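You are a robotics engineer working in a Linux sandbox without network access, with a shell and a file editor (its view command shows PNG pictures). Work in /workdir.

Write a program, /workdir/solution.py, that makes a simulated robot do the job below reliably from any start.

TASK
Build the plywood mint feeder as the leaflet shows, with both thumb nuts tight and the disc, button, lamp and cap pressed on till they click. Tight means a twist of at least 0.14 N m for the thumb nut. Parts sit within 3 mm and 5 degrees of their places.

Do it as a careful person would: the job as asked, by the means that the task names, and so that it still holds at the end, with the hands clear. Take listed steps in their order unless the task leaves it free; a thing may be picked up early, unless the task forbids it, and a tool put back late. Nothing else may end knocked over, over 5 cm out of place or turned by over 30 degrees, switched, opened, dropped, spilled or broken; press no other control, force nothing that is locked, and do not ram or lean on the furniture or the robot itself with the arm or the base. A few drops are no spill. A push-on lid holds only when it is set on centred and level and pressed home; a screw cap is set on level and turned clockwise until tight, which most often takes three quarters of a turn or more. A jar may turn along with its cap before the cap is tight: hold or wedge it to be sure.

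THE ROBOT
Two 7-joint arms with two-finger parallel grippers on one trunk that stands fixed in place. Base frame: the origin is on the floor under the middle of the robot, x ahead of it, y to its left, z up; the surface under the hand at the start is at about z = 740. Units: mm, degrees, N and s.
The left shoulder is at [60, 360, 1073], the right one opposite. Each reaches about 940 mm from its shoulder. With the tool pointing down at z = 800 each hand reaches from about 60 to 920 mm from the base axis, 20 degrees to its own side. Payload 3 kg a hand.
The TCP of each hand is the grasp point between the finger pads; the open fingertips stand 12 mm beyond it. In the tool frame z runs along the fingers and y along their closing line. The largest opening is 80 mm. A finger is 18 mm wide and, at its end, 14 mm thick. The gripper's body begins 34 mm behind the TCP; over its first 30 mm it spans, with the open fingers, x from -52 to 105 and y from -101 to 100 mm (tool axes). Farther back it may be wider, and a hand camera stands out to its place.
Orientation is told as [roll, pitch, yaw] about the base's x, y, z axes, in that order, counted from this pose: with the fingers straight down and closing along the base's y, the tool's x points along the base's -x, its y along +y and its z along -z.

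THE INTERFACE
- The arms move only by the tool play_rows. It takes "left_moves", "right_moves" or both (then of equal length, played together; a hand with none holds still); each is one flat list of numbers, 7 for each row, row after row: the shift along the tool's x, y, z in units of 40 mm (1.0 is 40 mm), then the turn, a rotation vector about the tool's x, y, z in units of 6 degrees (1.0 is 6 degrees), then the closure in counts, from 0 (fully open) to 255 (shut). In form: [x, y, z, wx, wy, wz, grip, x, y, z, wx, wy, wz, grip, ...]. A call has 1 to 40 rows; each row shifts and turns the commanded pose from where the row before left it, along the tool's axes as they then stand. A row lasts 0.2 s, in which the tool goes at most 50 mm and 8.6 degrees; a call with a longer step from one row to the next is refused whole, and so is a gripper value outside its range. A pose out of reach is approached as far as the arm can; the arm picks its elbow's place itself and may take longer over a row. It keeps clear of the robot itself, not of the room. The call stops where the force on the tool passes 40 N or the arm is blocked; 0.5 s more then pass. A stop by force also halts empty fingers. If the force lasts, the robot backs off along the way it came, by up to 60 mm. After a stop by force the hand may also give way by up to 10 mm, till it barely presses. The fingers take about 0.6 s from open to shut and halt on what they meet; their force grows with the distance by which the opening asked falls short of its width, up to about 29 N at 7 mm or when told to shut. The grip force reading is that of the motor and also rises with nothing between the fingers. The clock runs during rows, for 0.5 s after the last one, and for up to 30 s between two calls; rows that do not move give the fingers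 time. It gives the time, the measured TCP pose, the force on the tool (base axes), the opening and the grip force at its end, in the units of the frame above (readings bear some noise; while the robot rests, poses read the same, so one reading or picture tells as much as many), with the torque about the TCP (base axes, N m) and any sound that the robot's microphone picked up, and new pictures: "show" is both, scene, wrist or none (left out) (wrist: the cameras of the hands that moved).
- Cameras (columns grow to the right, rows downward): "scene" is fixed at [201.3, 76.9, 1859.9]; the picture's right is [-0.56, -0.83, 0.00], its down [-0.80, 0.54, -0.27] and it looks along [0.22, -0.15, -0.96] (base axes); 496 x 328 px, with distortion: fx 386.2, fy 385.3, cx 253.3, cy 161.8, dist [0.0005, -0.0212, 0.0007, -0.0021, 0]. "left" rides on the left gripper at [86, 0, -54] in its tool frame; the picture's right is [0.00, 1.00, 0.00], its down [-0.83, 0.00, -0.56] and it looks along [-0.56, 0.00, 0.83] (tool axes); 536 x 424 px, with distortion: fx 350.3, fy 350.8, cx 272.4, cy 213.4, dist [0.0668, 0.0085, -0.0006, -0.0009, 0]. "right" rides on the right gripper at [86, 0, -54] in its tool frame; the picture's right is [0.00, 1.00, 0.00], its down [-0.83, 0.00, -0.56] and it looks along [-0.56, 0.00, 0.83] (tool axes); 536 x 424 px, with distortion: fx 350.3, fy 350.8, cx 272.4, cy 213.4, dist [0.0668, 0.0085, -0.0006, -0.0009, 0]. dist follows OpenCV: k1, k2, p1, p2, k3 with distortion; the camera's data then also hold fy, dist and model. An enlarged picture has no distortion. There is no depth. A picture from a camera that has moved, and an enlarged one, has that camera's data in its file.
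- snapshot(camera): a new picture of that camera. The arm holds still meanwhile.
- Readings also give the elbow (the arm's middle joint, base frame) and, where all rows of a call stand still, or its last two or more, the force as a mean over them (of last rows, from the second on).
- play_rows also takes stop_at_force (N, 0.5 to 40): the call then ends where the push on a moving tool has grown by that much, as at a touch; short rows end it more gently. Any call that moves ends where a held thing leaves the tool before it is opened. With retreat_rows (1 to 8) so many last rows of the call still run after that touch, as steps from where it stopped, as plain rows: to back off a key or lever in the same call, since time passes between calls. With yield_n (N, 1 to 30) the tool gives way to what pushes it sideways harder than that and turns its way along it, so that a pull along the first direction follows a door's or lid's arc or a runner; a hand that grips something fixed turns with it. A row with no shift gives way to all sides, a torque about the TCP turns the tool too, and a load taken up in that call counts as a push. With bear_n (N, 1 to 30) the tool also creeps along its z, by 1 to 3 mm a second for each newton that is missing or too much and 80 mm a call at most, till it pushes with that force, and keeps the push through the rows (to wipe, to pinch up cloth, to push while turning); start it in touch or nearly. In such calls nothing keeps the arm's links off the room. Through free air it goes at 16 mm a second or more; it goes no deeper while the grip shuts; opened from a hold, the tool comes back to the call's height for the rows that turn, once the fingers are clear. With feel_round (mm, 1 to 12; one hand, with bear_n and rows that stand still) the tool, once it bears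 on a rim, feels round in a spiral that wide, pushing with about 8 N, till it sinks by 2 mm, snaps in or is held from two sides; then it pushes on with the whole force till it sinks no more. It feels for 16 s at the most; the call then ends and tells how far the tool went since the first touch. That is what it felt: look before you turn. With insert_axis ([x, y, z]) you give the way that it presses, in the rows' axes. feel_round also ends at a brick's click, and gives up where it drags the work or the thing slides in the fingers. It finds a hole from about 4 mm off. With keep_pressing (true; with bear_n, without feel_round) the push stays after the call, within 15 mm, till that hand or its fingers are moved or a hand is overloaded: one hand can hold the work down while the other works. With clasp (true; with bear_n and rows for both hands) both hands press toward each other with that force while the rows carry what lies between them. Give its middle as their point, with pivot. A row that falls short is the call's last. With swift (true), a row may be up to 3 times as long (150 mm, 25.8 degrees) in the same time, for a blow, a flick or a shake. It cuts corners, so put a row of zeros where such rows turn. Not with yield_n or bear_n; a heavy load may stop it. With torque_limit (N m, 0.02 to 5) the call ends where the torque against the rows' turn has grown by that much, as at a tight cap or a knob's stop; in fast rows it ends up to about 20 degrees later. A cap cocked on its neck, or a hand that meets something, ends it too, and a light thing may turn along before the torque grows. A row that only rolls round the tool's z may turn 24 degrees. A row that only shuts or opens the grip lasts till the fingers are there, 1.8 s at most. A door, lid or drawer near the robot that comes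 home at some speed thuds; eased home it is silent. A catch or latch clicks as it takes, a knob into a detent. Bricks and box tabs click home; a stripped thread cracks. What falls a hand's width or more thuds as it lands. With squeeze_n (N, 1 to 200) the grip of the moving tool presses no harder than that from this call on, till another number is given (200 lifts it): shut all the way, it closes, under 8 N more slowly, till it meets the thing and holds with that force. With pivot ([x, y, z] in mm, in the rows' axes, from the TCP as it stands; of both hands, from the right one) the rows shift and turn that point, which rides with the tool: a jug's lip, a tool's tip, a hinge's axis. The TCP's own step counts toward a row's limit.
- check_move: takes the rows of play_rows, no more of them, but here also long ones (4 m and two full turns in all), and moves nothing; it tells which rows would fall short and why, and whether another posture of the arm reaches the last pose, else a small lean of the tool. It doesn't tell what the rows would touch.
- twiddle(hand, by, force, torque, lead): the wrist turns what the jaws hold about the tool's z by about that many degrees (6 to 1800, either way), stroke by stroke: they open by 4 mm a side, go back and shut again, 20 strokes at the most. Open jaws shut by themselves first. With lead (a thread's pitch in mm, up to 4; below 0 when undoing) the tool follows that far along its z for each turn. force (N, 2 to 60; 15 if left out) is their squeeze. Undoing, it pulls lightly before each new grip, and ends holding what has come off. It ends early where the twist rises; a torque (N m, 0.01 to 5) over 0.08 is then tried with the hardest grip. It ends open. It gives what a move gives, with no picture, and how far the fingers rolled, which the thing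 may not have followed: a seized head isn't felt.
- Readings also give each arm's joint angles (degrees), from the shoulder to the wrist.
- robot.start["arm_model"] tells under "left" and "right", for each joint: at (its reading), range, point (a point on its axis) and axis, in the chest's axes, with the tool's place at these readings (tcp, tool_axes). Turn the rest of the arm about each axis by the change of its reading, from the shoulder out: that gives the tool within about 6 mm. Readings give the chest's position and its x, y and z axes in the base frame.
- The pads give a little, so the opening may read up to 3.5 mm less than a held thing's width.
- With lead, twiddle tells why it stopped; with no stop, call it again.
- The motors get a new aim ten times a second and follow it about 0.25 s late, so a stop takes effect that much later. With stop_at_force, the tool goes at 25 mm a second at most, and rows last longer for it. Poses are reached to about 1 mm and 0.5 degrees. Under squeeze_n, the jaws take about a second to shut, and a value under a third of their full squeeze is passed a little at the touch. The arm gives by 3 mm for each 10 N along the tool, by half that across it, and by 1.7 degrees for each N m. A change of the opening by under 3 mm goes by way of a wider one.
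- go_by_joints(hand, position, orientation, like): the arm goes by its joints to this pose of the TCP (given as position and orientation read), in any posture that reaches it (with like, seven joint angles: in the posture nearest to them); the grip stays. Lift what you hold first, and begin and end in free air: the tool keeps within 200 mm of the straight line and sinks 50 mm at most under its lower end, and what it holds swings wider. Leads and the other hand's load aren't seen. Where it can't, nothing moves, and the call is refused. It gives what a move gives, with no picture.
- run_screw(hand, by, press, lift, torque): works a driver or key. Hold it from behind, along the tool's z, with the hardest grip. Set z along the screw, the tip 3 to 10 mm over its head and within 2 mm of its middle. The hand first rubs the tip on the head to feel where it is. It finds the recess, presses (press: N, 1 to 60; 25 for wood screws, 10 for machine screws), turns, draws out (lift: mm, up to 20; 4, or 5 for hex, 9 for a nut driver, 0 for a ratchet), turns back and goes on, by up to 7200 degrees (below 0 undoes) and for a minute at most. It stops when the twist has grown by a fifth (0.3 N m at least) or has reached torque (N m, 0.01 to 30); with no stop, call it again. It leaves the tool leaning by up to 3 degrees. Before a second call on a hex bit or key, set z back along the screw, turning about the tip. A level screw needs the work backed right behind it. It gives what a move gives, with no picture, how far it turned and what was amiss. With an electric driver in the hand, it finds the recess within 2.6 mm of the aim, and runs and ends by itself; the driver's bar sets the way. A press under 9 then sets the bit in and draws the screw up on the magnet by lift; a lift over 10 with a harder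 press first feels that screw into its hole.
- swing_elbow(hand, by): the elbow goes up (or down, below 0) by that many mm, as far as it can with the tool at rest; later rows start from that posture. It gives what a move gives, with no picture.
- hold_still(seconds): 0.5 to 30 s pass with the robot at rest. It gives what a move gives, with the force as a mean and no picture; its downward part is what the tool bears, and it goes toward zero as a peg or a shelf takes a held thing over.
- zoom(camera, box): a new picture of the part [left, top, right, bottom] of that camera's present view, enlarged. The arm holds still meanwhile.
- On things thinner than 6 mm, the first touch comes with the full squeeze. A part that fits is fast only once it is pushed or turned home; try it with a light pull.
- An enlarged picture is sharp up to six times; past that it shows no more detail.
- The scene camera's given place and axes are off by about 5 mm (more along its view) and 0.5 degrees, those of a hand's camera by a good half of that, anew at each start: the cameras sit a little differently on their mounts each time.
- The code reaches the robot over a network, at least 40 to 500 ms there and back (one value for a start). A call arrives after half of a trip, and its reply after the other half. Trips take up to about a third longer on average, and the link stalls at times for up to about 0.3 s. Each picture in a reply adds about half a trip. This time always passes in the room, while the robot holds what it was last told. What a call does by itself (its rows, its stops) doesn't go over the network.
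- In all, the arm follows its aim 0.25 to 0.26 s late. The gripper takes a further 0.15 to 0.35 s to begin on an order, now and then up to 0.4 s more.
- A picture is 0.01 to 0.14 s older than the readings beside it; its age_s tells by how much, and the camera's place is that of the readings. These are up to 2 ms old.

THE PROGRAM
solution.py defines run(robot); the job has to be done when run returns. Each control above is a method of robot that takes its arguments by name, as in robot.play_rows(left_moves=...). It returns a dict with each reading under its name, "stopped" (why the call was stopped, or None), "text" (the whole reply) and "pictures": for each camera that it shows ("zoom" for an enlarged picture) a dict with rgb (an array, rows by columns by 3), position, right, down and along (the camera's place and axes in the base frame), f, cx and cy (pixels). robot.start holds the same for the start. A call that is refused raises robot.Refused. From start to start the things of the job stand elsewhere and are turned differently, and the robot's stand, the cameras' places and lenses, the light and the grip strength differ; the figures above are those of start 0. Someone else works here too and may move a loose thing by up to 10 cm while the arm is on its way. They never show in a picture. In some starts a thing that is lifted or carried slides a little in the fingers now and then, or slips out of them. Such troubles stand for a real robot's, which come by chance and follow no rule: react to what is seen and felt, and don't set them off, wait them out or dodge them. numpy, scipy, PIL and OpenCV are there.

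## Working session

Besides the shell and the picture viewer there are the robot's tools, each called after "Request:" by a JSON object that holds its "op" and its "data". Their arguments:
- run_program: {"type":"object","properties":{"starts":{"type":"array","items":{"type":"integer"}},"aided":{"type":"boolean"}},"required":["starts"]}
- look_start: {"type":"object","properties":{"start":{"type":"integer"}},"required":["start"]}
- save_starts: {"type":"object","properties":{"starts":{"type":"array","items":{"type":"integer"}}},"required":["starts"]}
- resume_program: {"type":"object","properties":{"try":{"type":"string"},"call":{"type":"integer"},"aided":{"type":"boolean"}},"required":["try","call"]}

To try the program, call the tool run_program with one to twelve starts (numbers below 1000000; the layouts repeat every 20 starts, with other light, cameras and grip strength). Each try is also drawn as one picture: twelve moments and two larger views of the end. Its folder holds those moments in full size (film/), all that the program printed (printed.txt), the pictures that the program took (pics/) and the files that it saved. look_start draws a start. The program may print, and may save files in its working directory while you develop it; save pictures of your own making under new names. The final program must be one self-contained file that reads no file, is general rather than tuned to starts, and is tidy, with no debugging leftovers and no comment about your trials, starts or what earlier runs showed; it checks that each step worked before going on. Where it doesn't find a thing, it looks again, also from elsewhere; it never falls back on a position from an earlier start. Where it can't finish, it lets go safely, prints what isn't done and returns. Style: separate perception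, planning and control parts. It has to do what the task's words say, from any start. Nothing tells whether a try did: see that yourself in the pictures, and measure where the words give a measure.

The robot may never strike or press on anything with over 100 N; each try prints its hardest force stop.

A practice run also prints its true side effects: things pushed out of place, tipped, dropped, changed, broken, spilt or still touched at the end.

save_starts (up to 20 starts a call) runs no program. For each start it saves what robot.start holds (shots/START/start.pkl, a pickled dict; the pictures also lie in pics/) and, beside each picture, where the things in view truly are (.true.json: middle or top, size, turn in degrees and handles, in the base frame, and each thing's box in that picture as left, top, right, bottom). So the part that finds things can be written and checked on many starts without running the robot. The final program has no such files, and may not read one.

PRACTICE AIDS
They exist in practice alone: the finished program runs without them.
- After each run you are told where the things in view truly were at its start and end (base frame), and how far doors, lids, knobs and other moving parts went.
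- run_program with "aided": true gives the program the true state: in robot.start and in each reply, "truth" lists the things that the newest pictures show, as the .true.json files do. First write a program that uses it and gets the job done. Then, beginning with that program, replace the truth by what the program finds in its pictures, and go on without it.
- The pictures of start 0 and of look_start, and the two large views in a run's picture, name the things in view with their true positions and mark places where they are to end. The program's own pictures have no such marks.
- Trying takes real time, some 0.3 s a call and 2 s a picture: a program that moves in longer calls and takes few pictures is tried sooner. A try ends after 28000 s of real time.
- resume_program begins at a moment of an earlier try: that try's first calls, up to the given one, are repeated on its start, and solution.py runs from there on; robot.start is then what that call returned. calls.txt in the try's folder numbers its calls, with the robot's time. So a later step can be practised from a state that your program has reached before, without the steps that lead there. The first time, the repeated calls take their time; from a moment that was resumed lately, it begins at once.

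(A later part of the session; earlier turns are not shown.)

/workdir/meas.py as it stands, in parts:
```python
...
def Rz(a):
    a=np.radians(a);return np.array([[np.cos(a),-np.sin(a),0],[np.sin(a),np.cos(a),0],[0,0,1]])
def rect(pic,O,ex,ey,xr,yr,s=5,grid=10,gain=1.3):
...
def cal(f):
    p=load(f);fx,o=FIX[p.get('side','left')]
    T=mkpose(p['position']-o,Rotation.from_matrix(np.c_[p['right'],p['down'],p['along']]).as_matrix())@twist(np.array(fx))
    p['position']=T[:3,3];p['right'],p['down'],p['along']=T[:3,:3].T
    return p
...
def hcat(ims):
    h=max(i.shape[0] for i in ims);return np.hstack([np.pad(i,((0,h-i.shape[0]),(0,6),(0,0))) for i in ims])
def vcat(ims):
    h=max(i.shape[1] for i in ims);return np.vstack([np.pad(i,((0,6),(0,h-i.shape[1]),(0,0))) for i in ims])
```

View /workdir/v/a.png

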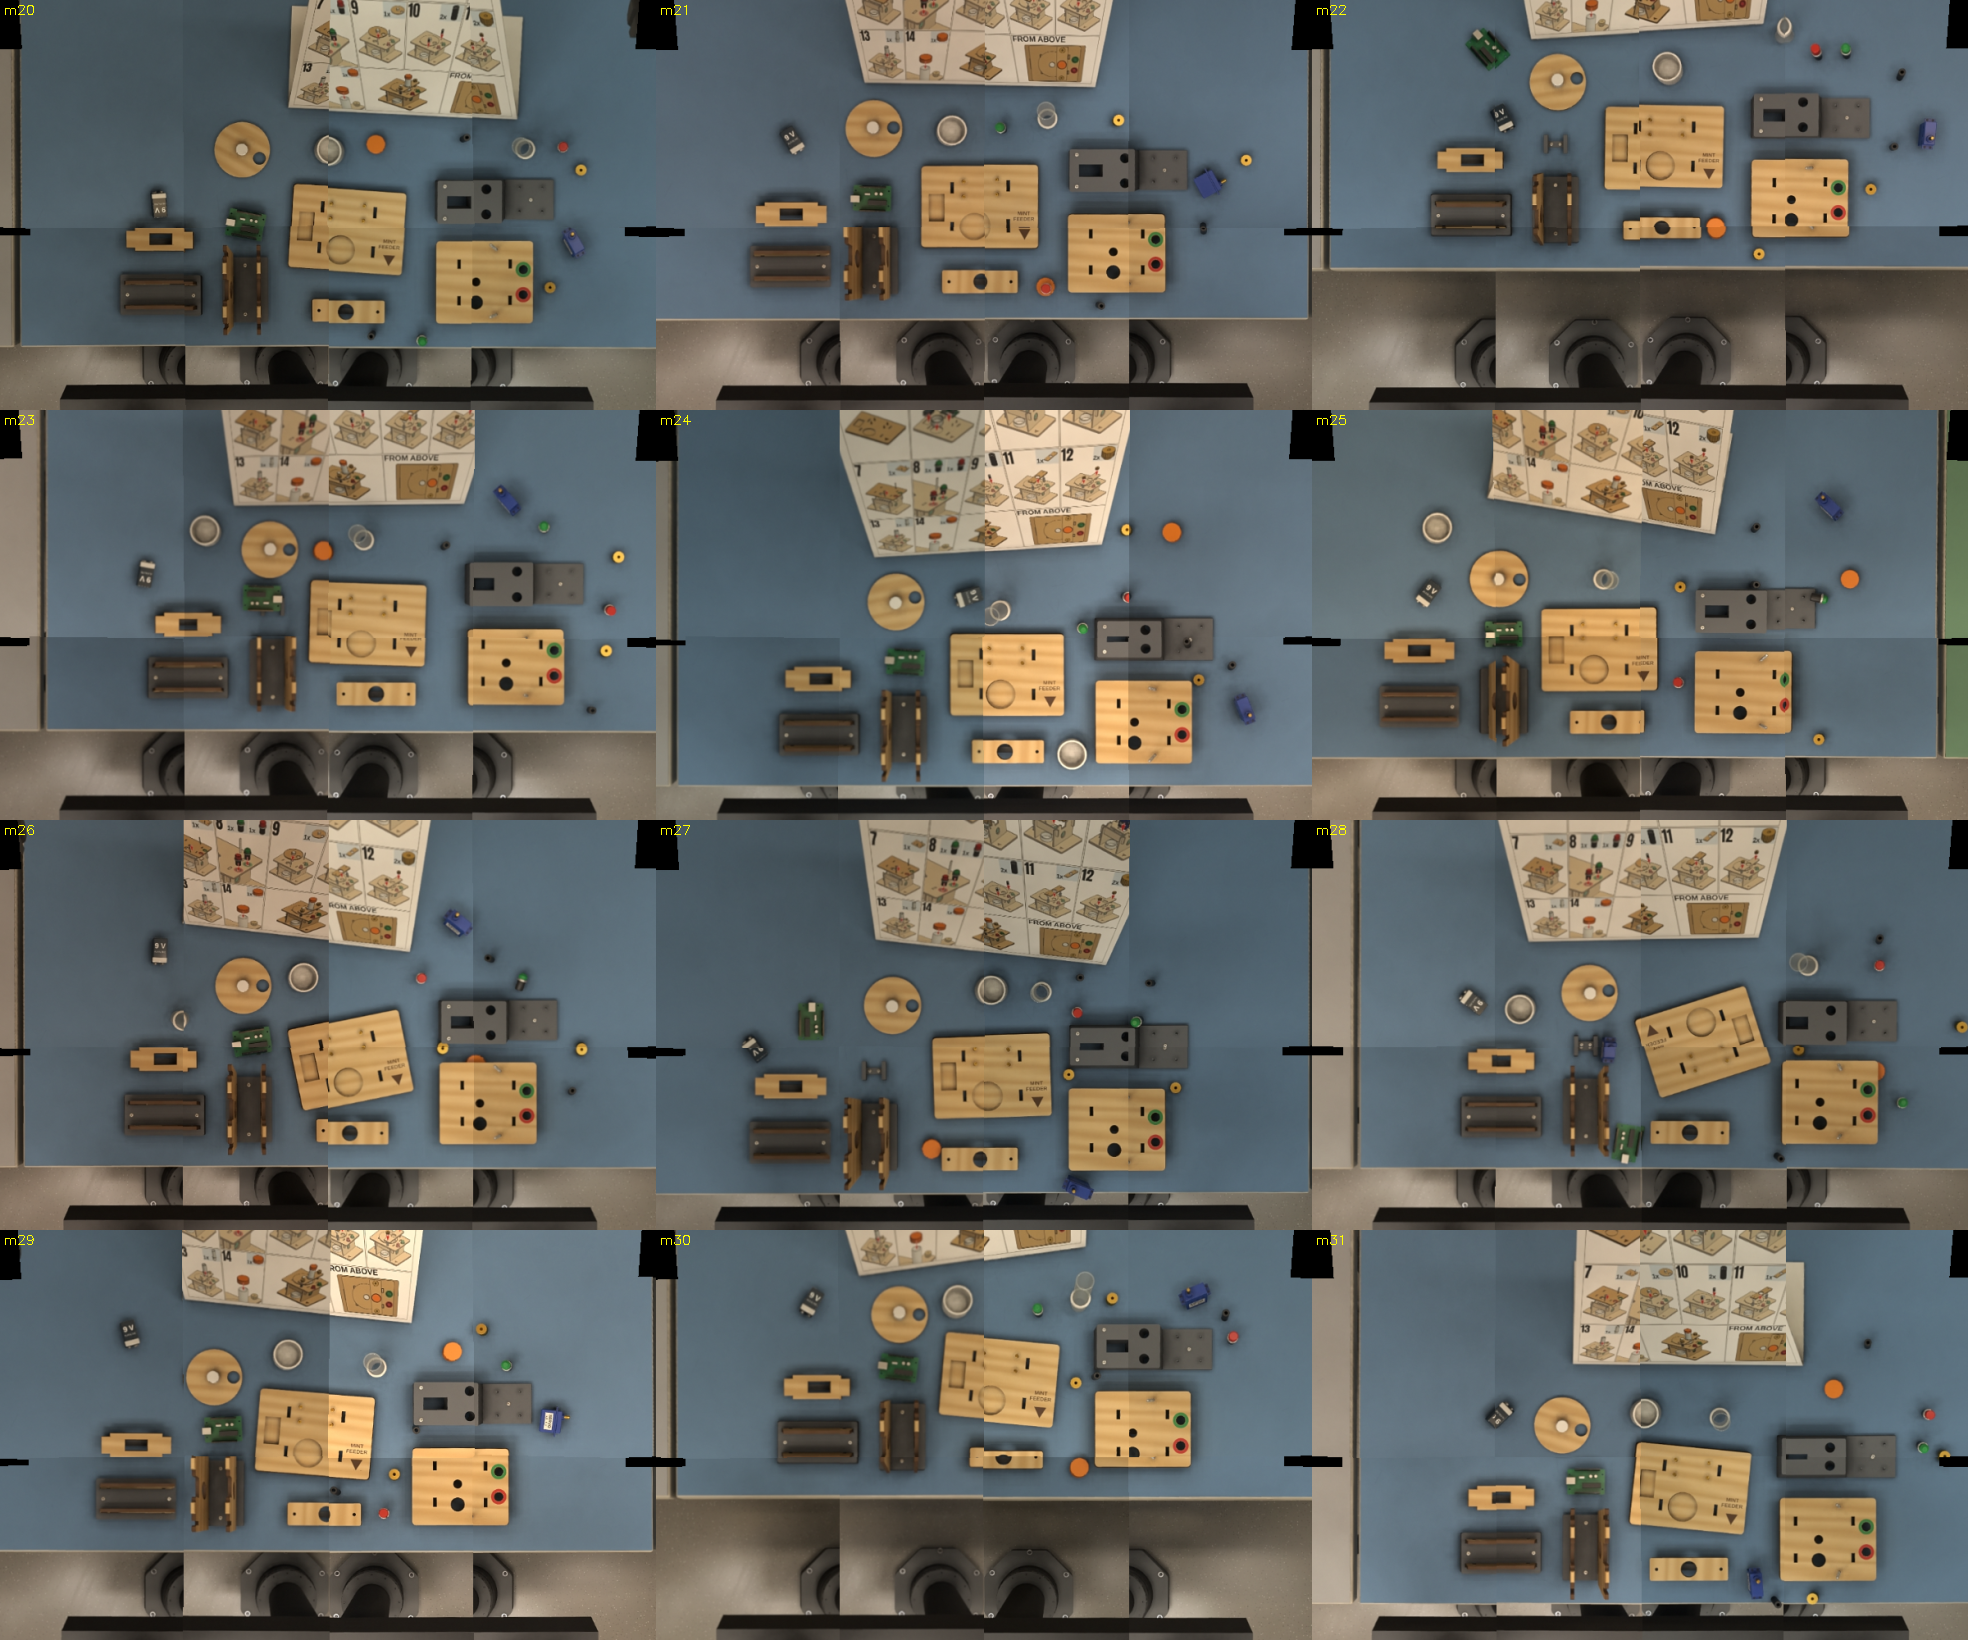

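View /workdir/v/b.png

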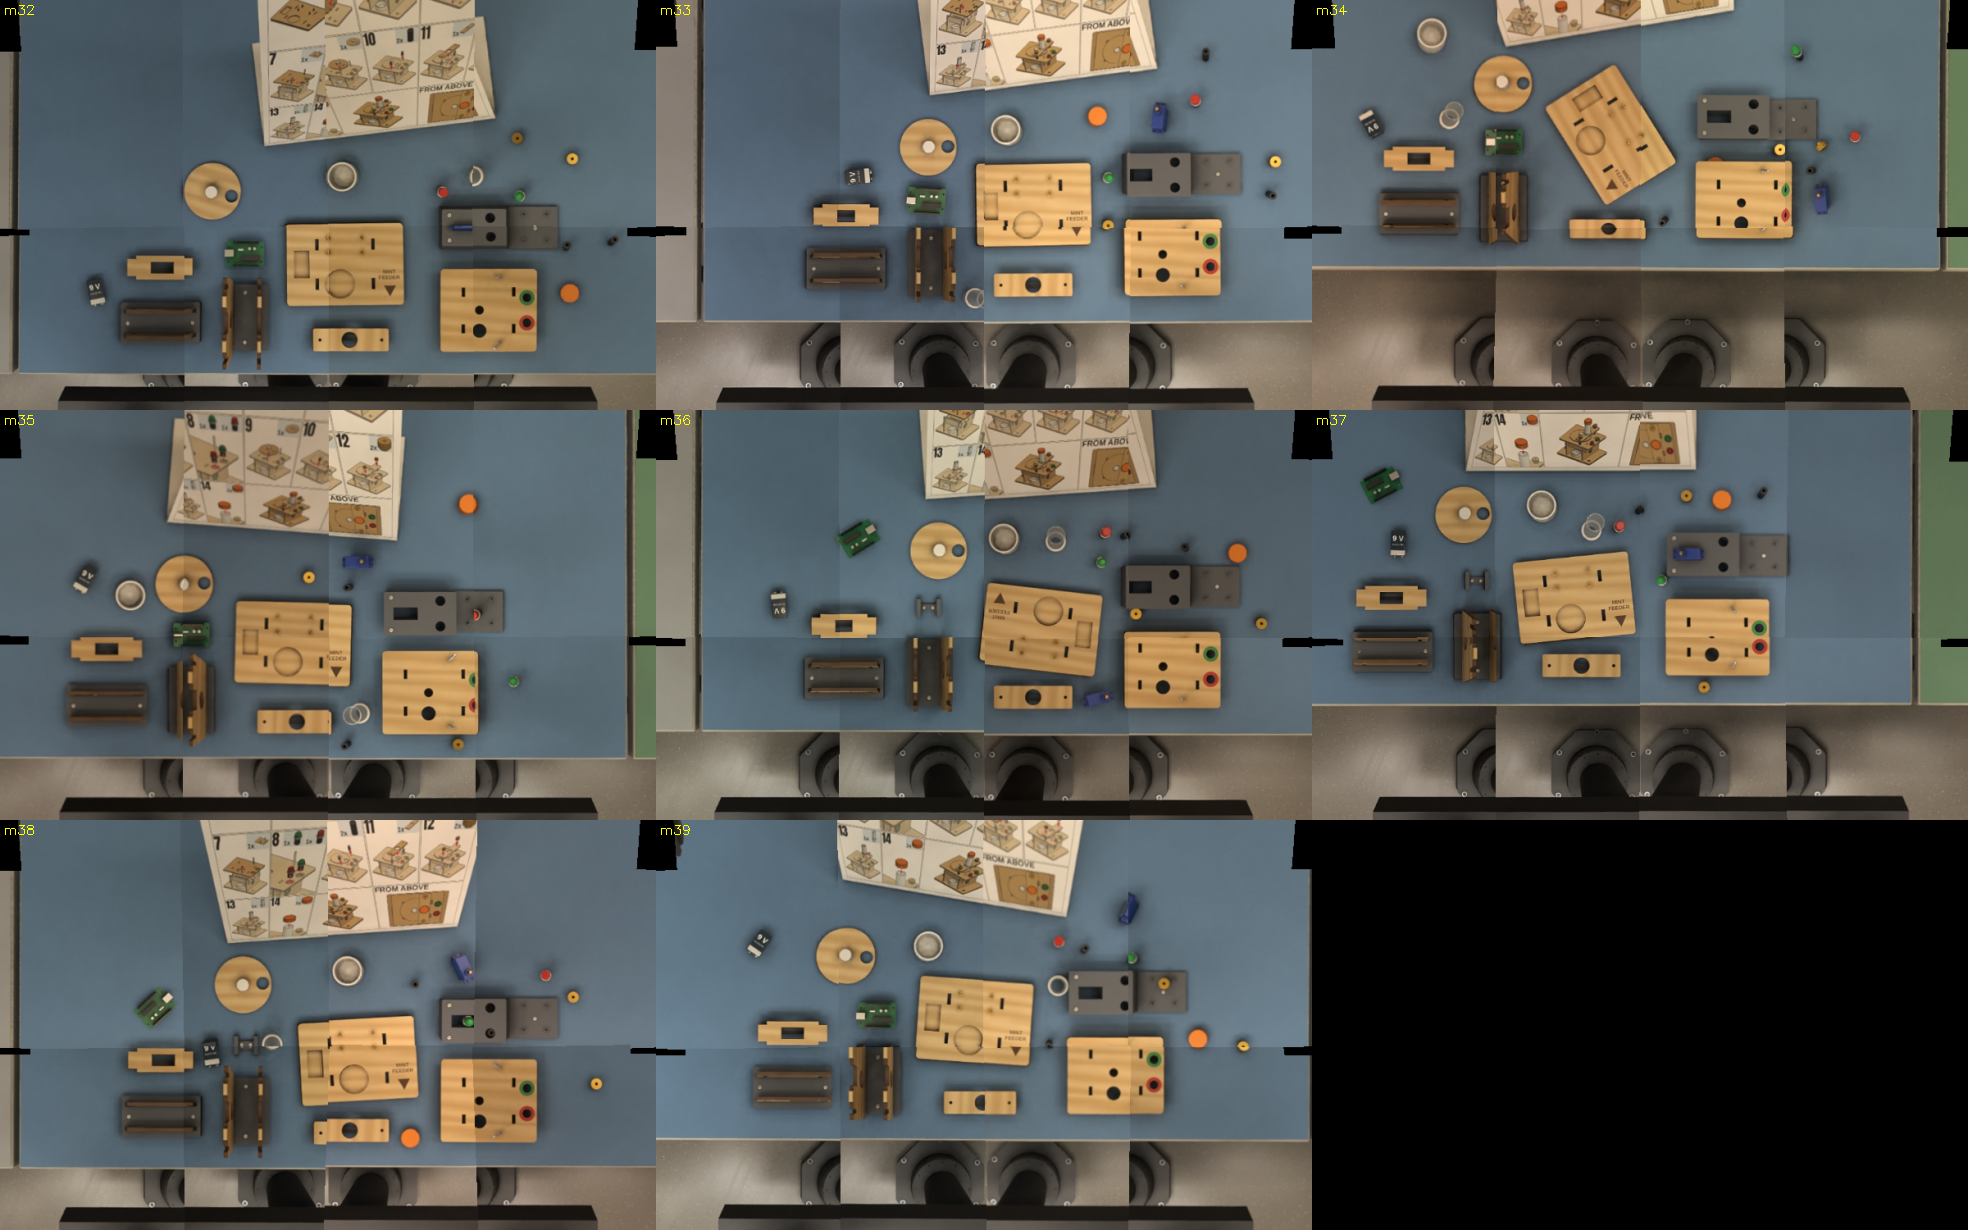

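```bash
cd /workdir
python3 - <<'E'
from meas import *
d='runs/005_start0/'
def ctr(n,z,ks=(0,),pick=None): return None
row=[]
for n,c,w,h,s in[('button_1',[632,-434],14,38,11),('lamp_1',[281,-176],14,40,11),('nut_1',[590,-468.7],14,24,11),('spacer_1',[649,-254],11,32,11),('cap_1',[634.8,-86.2],21,26,10)]:
    row.append(rect(cal(d+n+'.pkl'),c+[740],Y,Z,(-w,w),(-6,h),s,2 if 0 else 5,1.5))
R=Rz(-151)
r2=[rect(cal(d+'tube_1.pkl'),[628,-367,740],Y,Z,(-22,22),(-10,100),6,5,1.5),
rect(cal(d+'servo_2.pkl'),np.array([455,-451,740])+R[:,1]*10,R[:,0],Z,(-32,32),(-2,62),9,5,2.2),
rect(cal(d+'servo_0.pkl'),[455,-451,779],R[:,0],R[:,1],(-30,30),(-14,14),9,5,2.2),
rect(cal(d+'disc_1.pkl'),[624.3,157.5,740],Y,Z,(-16,16),(-2,32),11,5,1.4)]
R=Rz(94)
r2[2]=vcat([r2[2],rect(cal(d+'battery_0.pkl'),[523,308,757.3],R[:,1],-R[:,0],(-28,28),(-16,16),9,5,2.0)])
R=Rz(-93.61)
r3=[rect(cal(d+'holder_0.pkl'),[535,-290,770],-Y,X,(-95,125),(-45,45),4,10,1.8),rect(cal(d+'base_0.pkl'),[479.7,-39.1,752],R[:,0],R[:,1],(-100,45),(-30,56),6,5,1.2)]
cv2.imwrite('v/a.png',vcat([hcat(row),hcat(r2),hcat(r3)]))
E
```

```text
(no output)
```

View /workdir/v/a.png

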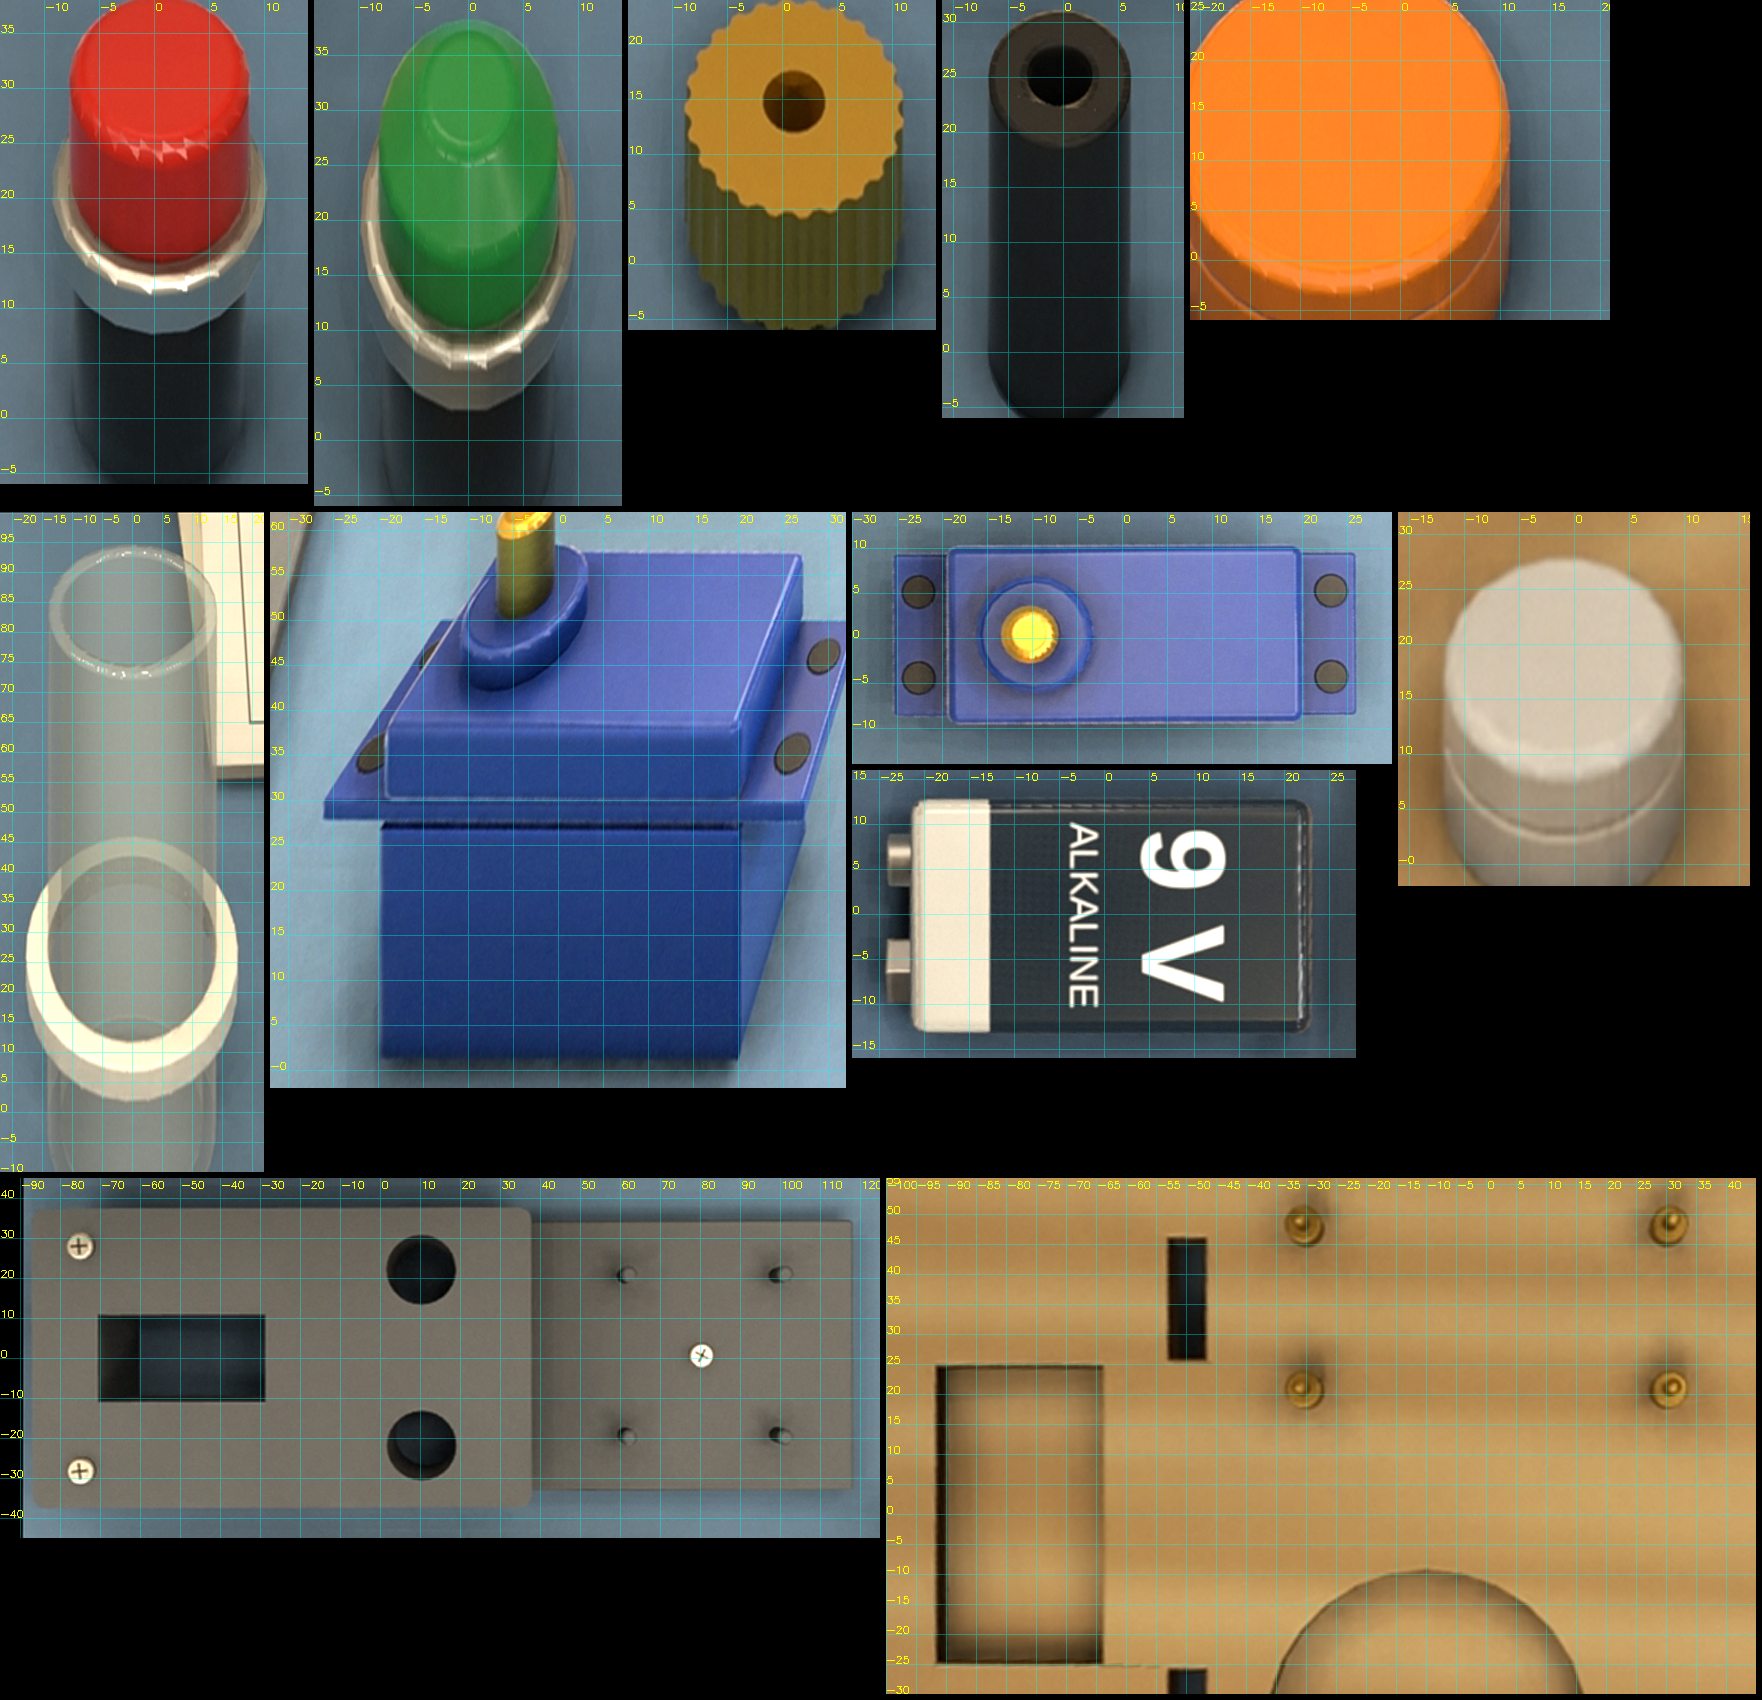

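```bash
cd /workdir && ls && cat lib0.py && cat core0.py && cat meas.py
```

```text
__pycache__
core0.py
lib0.py
meas.py
mont.py
pics
runs
shots
solution.py
start0
t1.py
t2.py
t3.py
v
import numpy as np, cv2, pickle, time
from scipy.spatial.transform import Rotation as Rot
R0=np.diag([-1.,1,-1])
def rpy(r=0,p=0,y=0): return Rot.from_euler('xyz',[r,p,y],degrees=True).as_matrix()@R0
def torpy(R): return Rot.from_matrix(R@R0).as_euler('xyz',degrees=True)
class Arm:
    def __init__(s,robot,side,st):
        s.r=robot;s.side=side;s.st=st;s.grip=0
    @property
    def p(s): return np.array(s.st['r'][s.side+'_position'])
    @property
    def R(s): return rpy(*s.st['r'][s.side+'_orientation'])
    def rows(s,p,R,step=45,ang=8,grip=None):
        if grip is not None: s.grip=grip
        p0,Ra=s.p,s.R
        rv=Rot.from_matrix(Ra.T@R).as_rotvec()
        n=int(max(1,np.ceil(np.linalg.norm(p-p0)/step),np.ceil(np.degrees(np.linalg.norm(rv))/ang)))
        out=[];Rc=Ra
        for i in range(n):
            out.append(list(Rc.T@(p-p0)/n/40)+list(np.degrees(rv)/n/6)+[s.grip])
            Rc=Rc@Rot.from_rotvec(rv/n).as_matrix()
        return out
    def play(s,rows,**k):
        for i in range(0,len(rows),40):
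            r=s.r.play_rows(**{s.side+'_moves':[float(x) for row in rows[i:i+40] for x in row]},**k)
            s.st['r']=r
            if r['stopped']: break
        return r
    def go(s,p,R=None,step=45,ang=8,grip=None,**k):
        p=np.array(p,float);R=s.R if R is None else R
        r=s.play(s.rows(p,R,step,ang,grip),**k)
        print(s.side,'go',p.round(1),torpy(R).round(1),'->',s.p,r[s.side+'_orientation'],'F',r[s.side+'_contact_force'],'w',r[s.side+'_width'],r['stopped'],'t',r['clock'])
        return r
    def camgo(s,target,dist,R,**k):
        along=R@np.array([-.5625,0,.8268])
        return s.go(np.array(target)-along*dist-R@np.array([86,0,-54.]),R,**k)
def proj(pic,P):
    P=np.atleast_2d(P)-pic['position'];z=P@pic['along'];x=P@pic['right']/z;y=P@pic['down']/z
    if 'dist' in pic:
        k1,k2,p1,p2,_=pic['dist'];r2=x*x+y*y;k=1+k1*r2+k2*r2*r2
        x,y=x*k+2*p1*x*y+p2*(r2+2*x*x),y*k+p1*(r2+2*y*y)+2*p2*x*y
    return np.c_[pic['f']*x+pic['cx'],pic.get('fy',pic['f'])*y+pic['cy']]
def campic(arm):
    R=arm.R
    return dict(position=arm.p+R@np.array([86,0,-54.]),right=R[:,1],down=R@np.array([-.8268,0,-.5625]),along=R@np.array([-.5625,0,.8268]),f=350.3,cx=272.4,cy=213.4)
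def shot(arm,name,target,width):
    c=campic(arm);uv=proj(c,np.array(target,float))[0];d=(np.array(target)-c['position'])@c['along']
    w=width/d*350/2;h=w*.79
    r=arm.r.zoom(camera=arm.side,box=[float(max(0,uv[0]-w)),float(max(0,uv[1]-h)),float(min(535,uv[0]+w)),float(min(423,uv[1]+h))])
    p=r['pictures']['zoom'];p['tcp']=arm.p;p['R']=arm.R;p['side']=arm.side
    pickle.dump(p,open(name+'.pkl','wb'));cv2.imwrite(name+'.png',p['rgb'][:,:,::-1])
    return r
import numpy as np, cv2, pickle
from scipy.spatial.transform import Rotation
def pose(p=(0,0,0),R=None,yaw=0):
    T=np.eye(4);T[:3,:3]=Rotation.from_euler('z',yaw,degrees=True).as_matrix() if R is None else R;T[:3,3]=p;return T
def twist(v): return pose(v[:3],Rotation.from_rotvec(v[3:6],degrees=True).as_matrix())
def apply(T,P): return P@T[:3,:3].T+T[:3,3]
inv=np.linalg.inv
def circle(r,x=0,y=0,n=48):
    a=np.arange(n)*2*np.pi/n;return np.c_[x+r*np.cos(a),y+r*np.sin(a)]
def box(w,h,x=0,y=0,c=0):
    if not c: return np.array([[-w,-h],[w,-h],[w,h],[-w,h]])/2+[x,y]
    out=[]
    for k,(sx,sy) in enumerate([(1,1),(-1,1),(-1,-1),(1,-1)]):
        for a in np.radians(np.arange(4)*30+90*k): out.append([x+sx*(w/2-c)+c*np.cos(a),y+sy*(h/2-c)+c*np.sin(a)])
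    return np.array(out)
def samples(loops,step=2.):
    P=[];N=[];G=[]
    for g,(L,z,sg) in enumerate(loops):
        for a,b in zip(L,np.roll(L,-1,0)):
            l=np.linalg.norm(b-a);n=max(1,int(l/step));t=(b-a)/l
            for s in (np.arange(n)+.5)/n:
                P.append([*(a+s*(b-a)),z]);N.append([sg*t[1],-sg*t[0],0]);G.append(g)
    return np.array(P),np.array(N),np.array(G)
class Pic:
    def __init__(s,d):
        s.d=d;s.rgb=d['rgb'].astype(np.float32);s.T0=pose(d['position'],Rotation.from_matrix(np.c_[d['right'],d['down'],d['along']]).as_matrix());s.fix=np.zeros(7)
    def project(s,P,fix=None):
        fix=s.fix if fix is None else fix
        Q=apply(inv(s.T0@twist(fix)),P);d=s.d;x=Q[:,0]/Q[:,2];y=Q[:,1]/Q[:,2]
        if 'dist' in d:
            k1,k2,p1,p2,_=d['dist'];r2=x*x+y*y;k=1+k1*r2+k2*r2*r2
            x,y=x*k+2*p1*x*y+p2*(r2+2*x*x),y*k+p1*(r2+2*y*y)+2*p2*x*y
        k=1+fix[6]/100
        return np.c_[k*d['f']*x+d['cx'],k*d.get('fy',d['f'])*y+d['cy']]
def edges(pic,T,P,N,reach,chan=(1,0,-1),thr=6):
    W=apply(T,P);u=pic.project(W);t=pic.project(apply(T,P+.1*np.cross([0,0,1],N)))-u;t/=np.linalg.norm(t,axis=1)[:,None]
    n=np.c_[t[:,1],-t[:,0]];o=pic.project(apply(T,P+.1*N))-u;n*=np.sign((n*o).sum(1))[:,None]
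    s=np.arange(-reach-2,reach+2.01,.5);im=cv2.GaussianBlur(pic.rgb@np.float32(chan),(0,0),.8)
    g=(u[:,None]+n[:,None]*s[None,:,None]).astype(np.float32)
    pr=cv2.remap(im,g[...,0],g[...,1],cv2.INTER_CUBIC,borderMode=cv2.BORDER_REPLICATE)
    d=pr[:,:-2]-pr[:,2:];s=s[1:-1];k=d[:,1:-1].argmax(1)+1;i=np.arange(len(u))
    a,b,c=d[i,k-1],d[i,k],d[i,k+1];off=s[k]+.5*np.clip(.5*(a-c)/np.minimum(a-2*b+c,-1e-6),-1,1)
    h,w=im.shape;ok=(b>thr)&(abs(off)<reach)&(u[:,0]>4)&(u[:,0]<w-5)&(u[:,1]>4)&(u[:,1]<h-5)
    return ok,u+n*off[:,None],n
import pickle,numpy as np,cv2
from lib0 import proj
def load(f): return pickle.load(open(f,'rb'))
def Rz(a):
    a=np.radians(a);return np.array([[np.cos(a),-np.sin(a),0],[np.sin(a),np.cos(a),0],[0,0,1]])
def rect(pic,O,ex,ey,xr,yr,s=5,grid=10,gain=1.3):
    xs=np.arange(xr[0],xr[1],1/s);ys=np.arange(yr[1],yr[0],-1/s)
    X,Y=np.meshgrid(xs,ys);P=np.array(O)+X.reshape(-1,1)*ex+Y.reshape(-1,1)*ey
    uv=proj(pic,P).astype(np.float32).reshape(X.shape+(2,))
    im=cv2.remap(pic['rgb'],uv[...,0],uv[...,1],cv2.INTER_CUBIC)[:,:,::-1].copy()
    im=np.clip(im*gain,0,255).astype(np.uint8)
    if grid:
        ov=im.copy()
        for x in np.arange(np.ceil(xr[0]/grid)*grid,xr[1],grid):
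            c=int(round((x-xr[0])*s));cv2.line(ov,(c,0),(c,im.shape[0]),(255,255,0),1);cv2.putText(im,'%g'%x,(c+1,10),0,0.35,(0,255,255));cv2.putText(ov,'%g'%x,(c+1,10),0,0.35,(0,255,255))
        for y in np.arange(np.ceil(yr[0]/grid)*grid,yr[1],grid):
            c=int(round((yr[1]-y)*s));cv2.line(ov,(0,c),(im.shape[1],c),(255,255,0),1);cv2.putText(im,'%g'%y,(0,c-1),0,0.35,(0,255,255));cv2.putText(ov,'%g'%y,(0,c-1),0,0.35,(0,255,255))
        im=cv2.addWeighted(im,.65,ov,.35,0)
    return im
def back(pic,uv,z):
    uv=np.atleast_2d(uv).astype(float)
    d=np.outer((uv[:,0]-pic['cx'])/pic['f'],pic['right'])+np.outer((uv[:,1]-pic['cy'])/pic['f'],pic['down'])+pic['along']
    return pic['position']+d*((z-pic['position'][2])/d[:,2:3])
def tri(obs):
    A=np.zeros((3,3));b=np.zeros(3);L=[]
    for pic,uv in obs:
        d=(uv[0]-pic['cx'])/pic['f']*pic['right']+(uv[1]-pic['cy'])/pic['f']*pic['down']+pic['along'];d/=np.linalg.norm(d)
        M=np.eye(3)-np.outer(d,d);A+=M;b+=M@pic['position'];L.append((M,pic['position']))
    X=np.linalg.solve(A,b);return X,[round(float(np.linalg.norm(M@(X-p))),2) for M,p in L]
def holes(pic,O,yaw,xr,yr,thr=35,s=10):
    R=Rz(yaw);im=rect(pic,O,R[:,0],R[:,1],xr,yr,s,0,1).astype(float)
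    w=im[...,2]-im[...,0];m=(w>thr).astype(np.uint8)
    cs,h=cv2.findContours(m,cv2.RETR_CCOMP,cv2.CHAIN_APPROX_NONE)
    for c in cs:
        if cv2.contourArea(c)<4*s*s: continue
        (x,y),(a,b),t=cv2.minAreaRect(c)
        print('c %.2f %.2f size %.2f %.2f ang %.2f fill %.2f'%(x/s+xr[0],yr[1]-y/s,a/s,b/s,t,cv2.contourArea(c)/a/b))
from core0 import twist,pose as mkpose
from scipy.spatial.transform import Rotation
FIX={'right':([0.34,1.13,9.39,-0.15,0.05,-0.24],[1.4,-.5,-.4]),'left':([-1.37,3.35,4.19,0.17,0.05,-0.31],[-.1,.2,-.1])}
def cal(f):
    p=load(f);fx,o=FIX[p.get('side','left')]
    T=mkpose(p['position']-o,Rotation.from_matrix(np.c_[p['right'],p['down'],p['along']]).as_matrix())@twist(np.array(fx))
    p['position']=T[:3,3];p['right'],p['down'],p['along']=T[:3,:3].T
    return p
X,Y,Z=np.eye(3)
def hcat(ims):
    h=max(i.shape[0] for i in ims);return np.hstack([np.pad(i,((0,h-i.shape[0]),(0,6),(0,0))) for i in ims])
def vcat(ims):
    h=max(i.shape[1] for i in ims);return np.vstack([np.pad(i,((0,6),(0,h-i.shape[1]),(0,0))) for i in ims])
```

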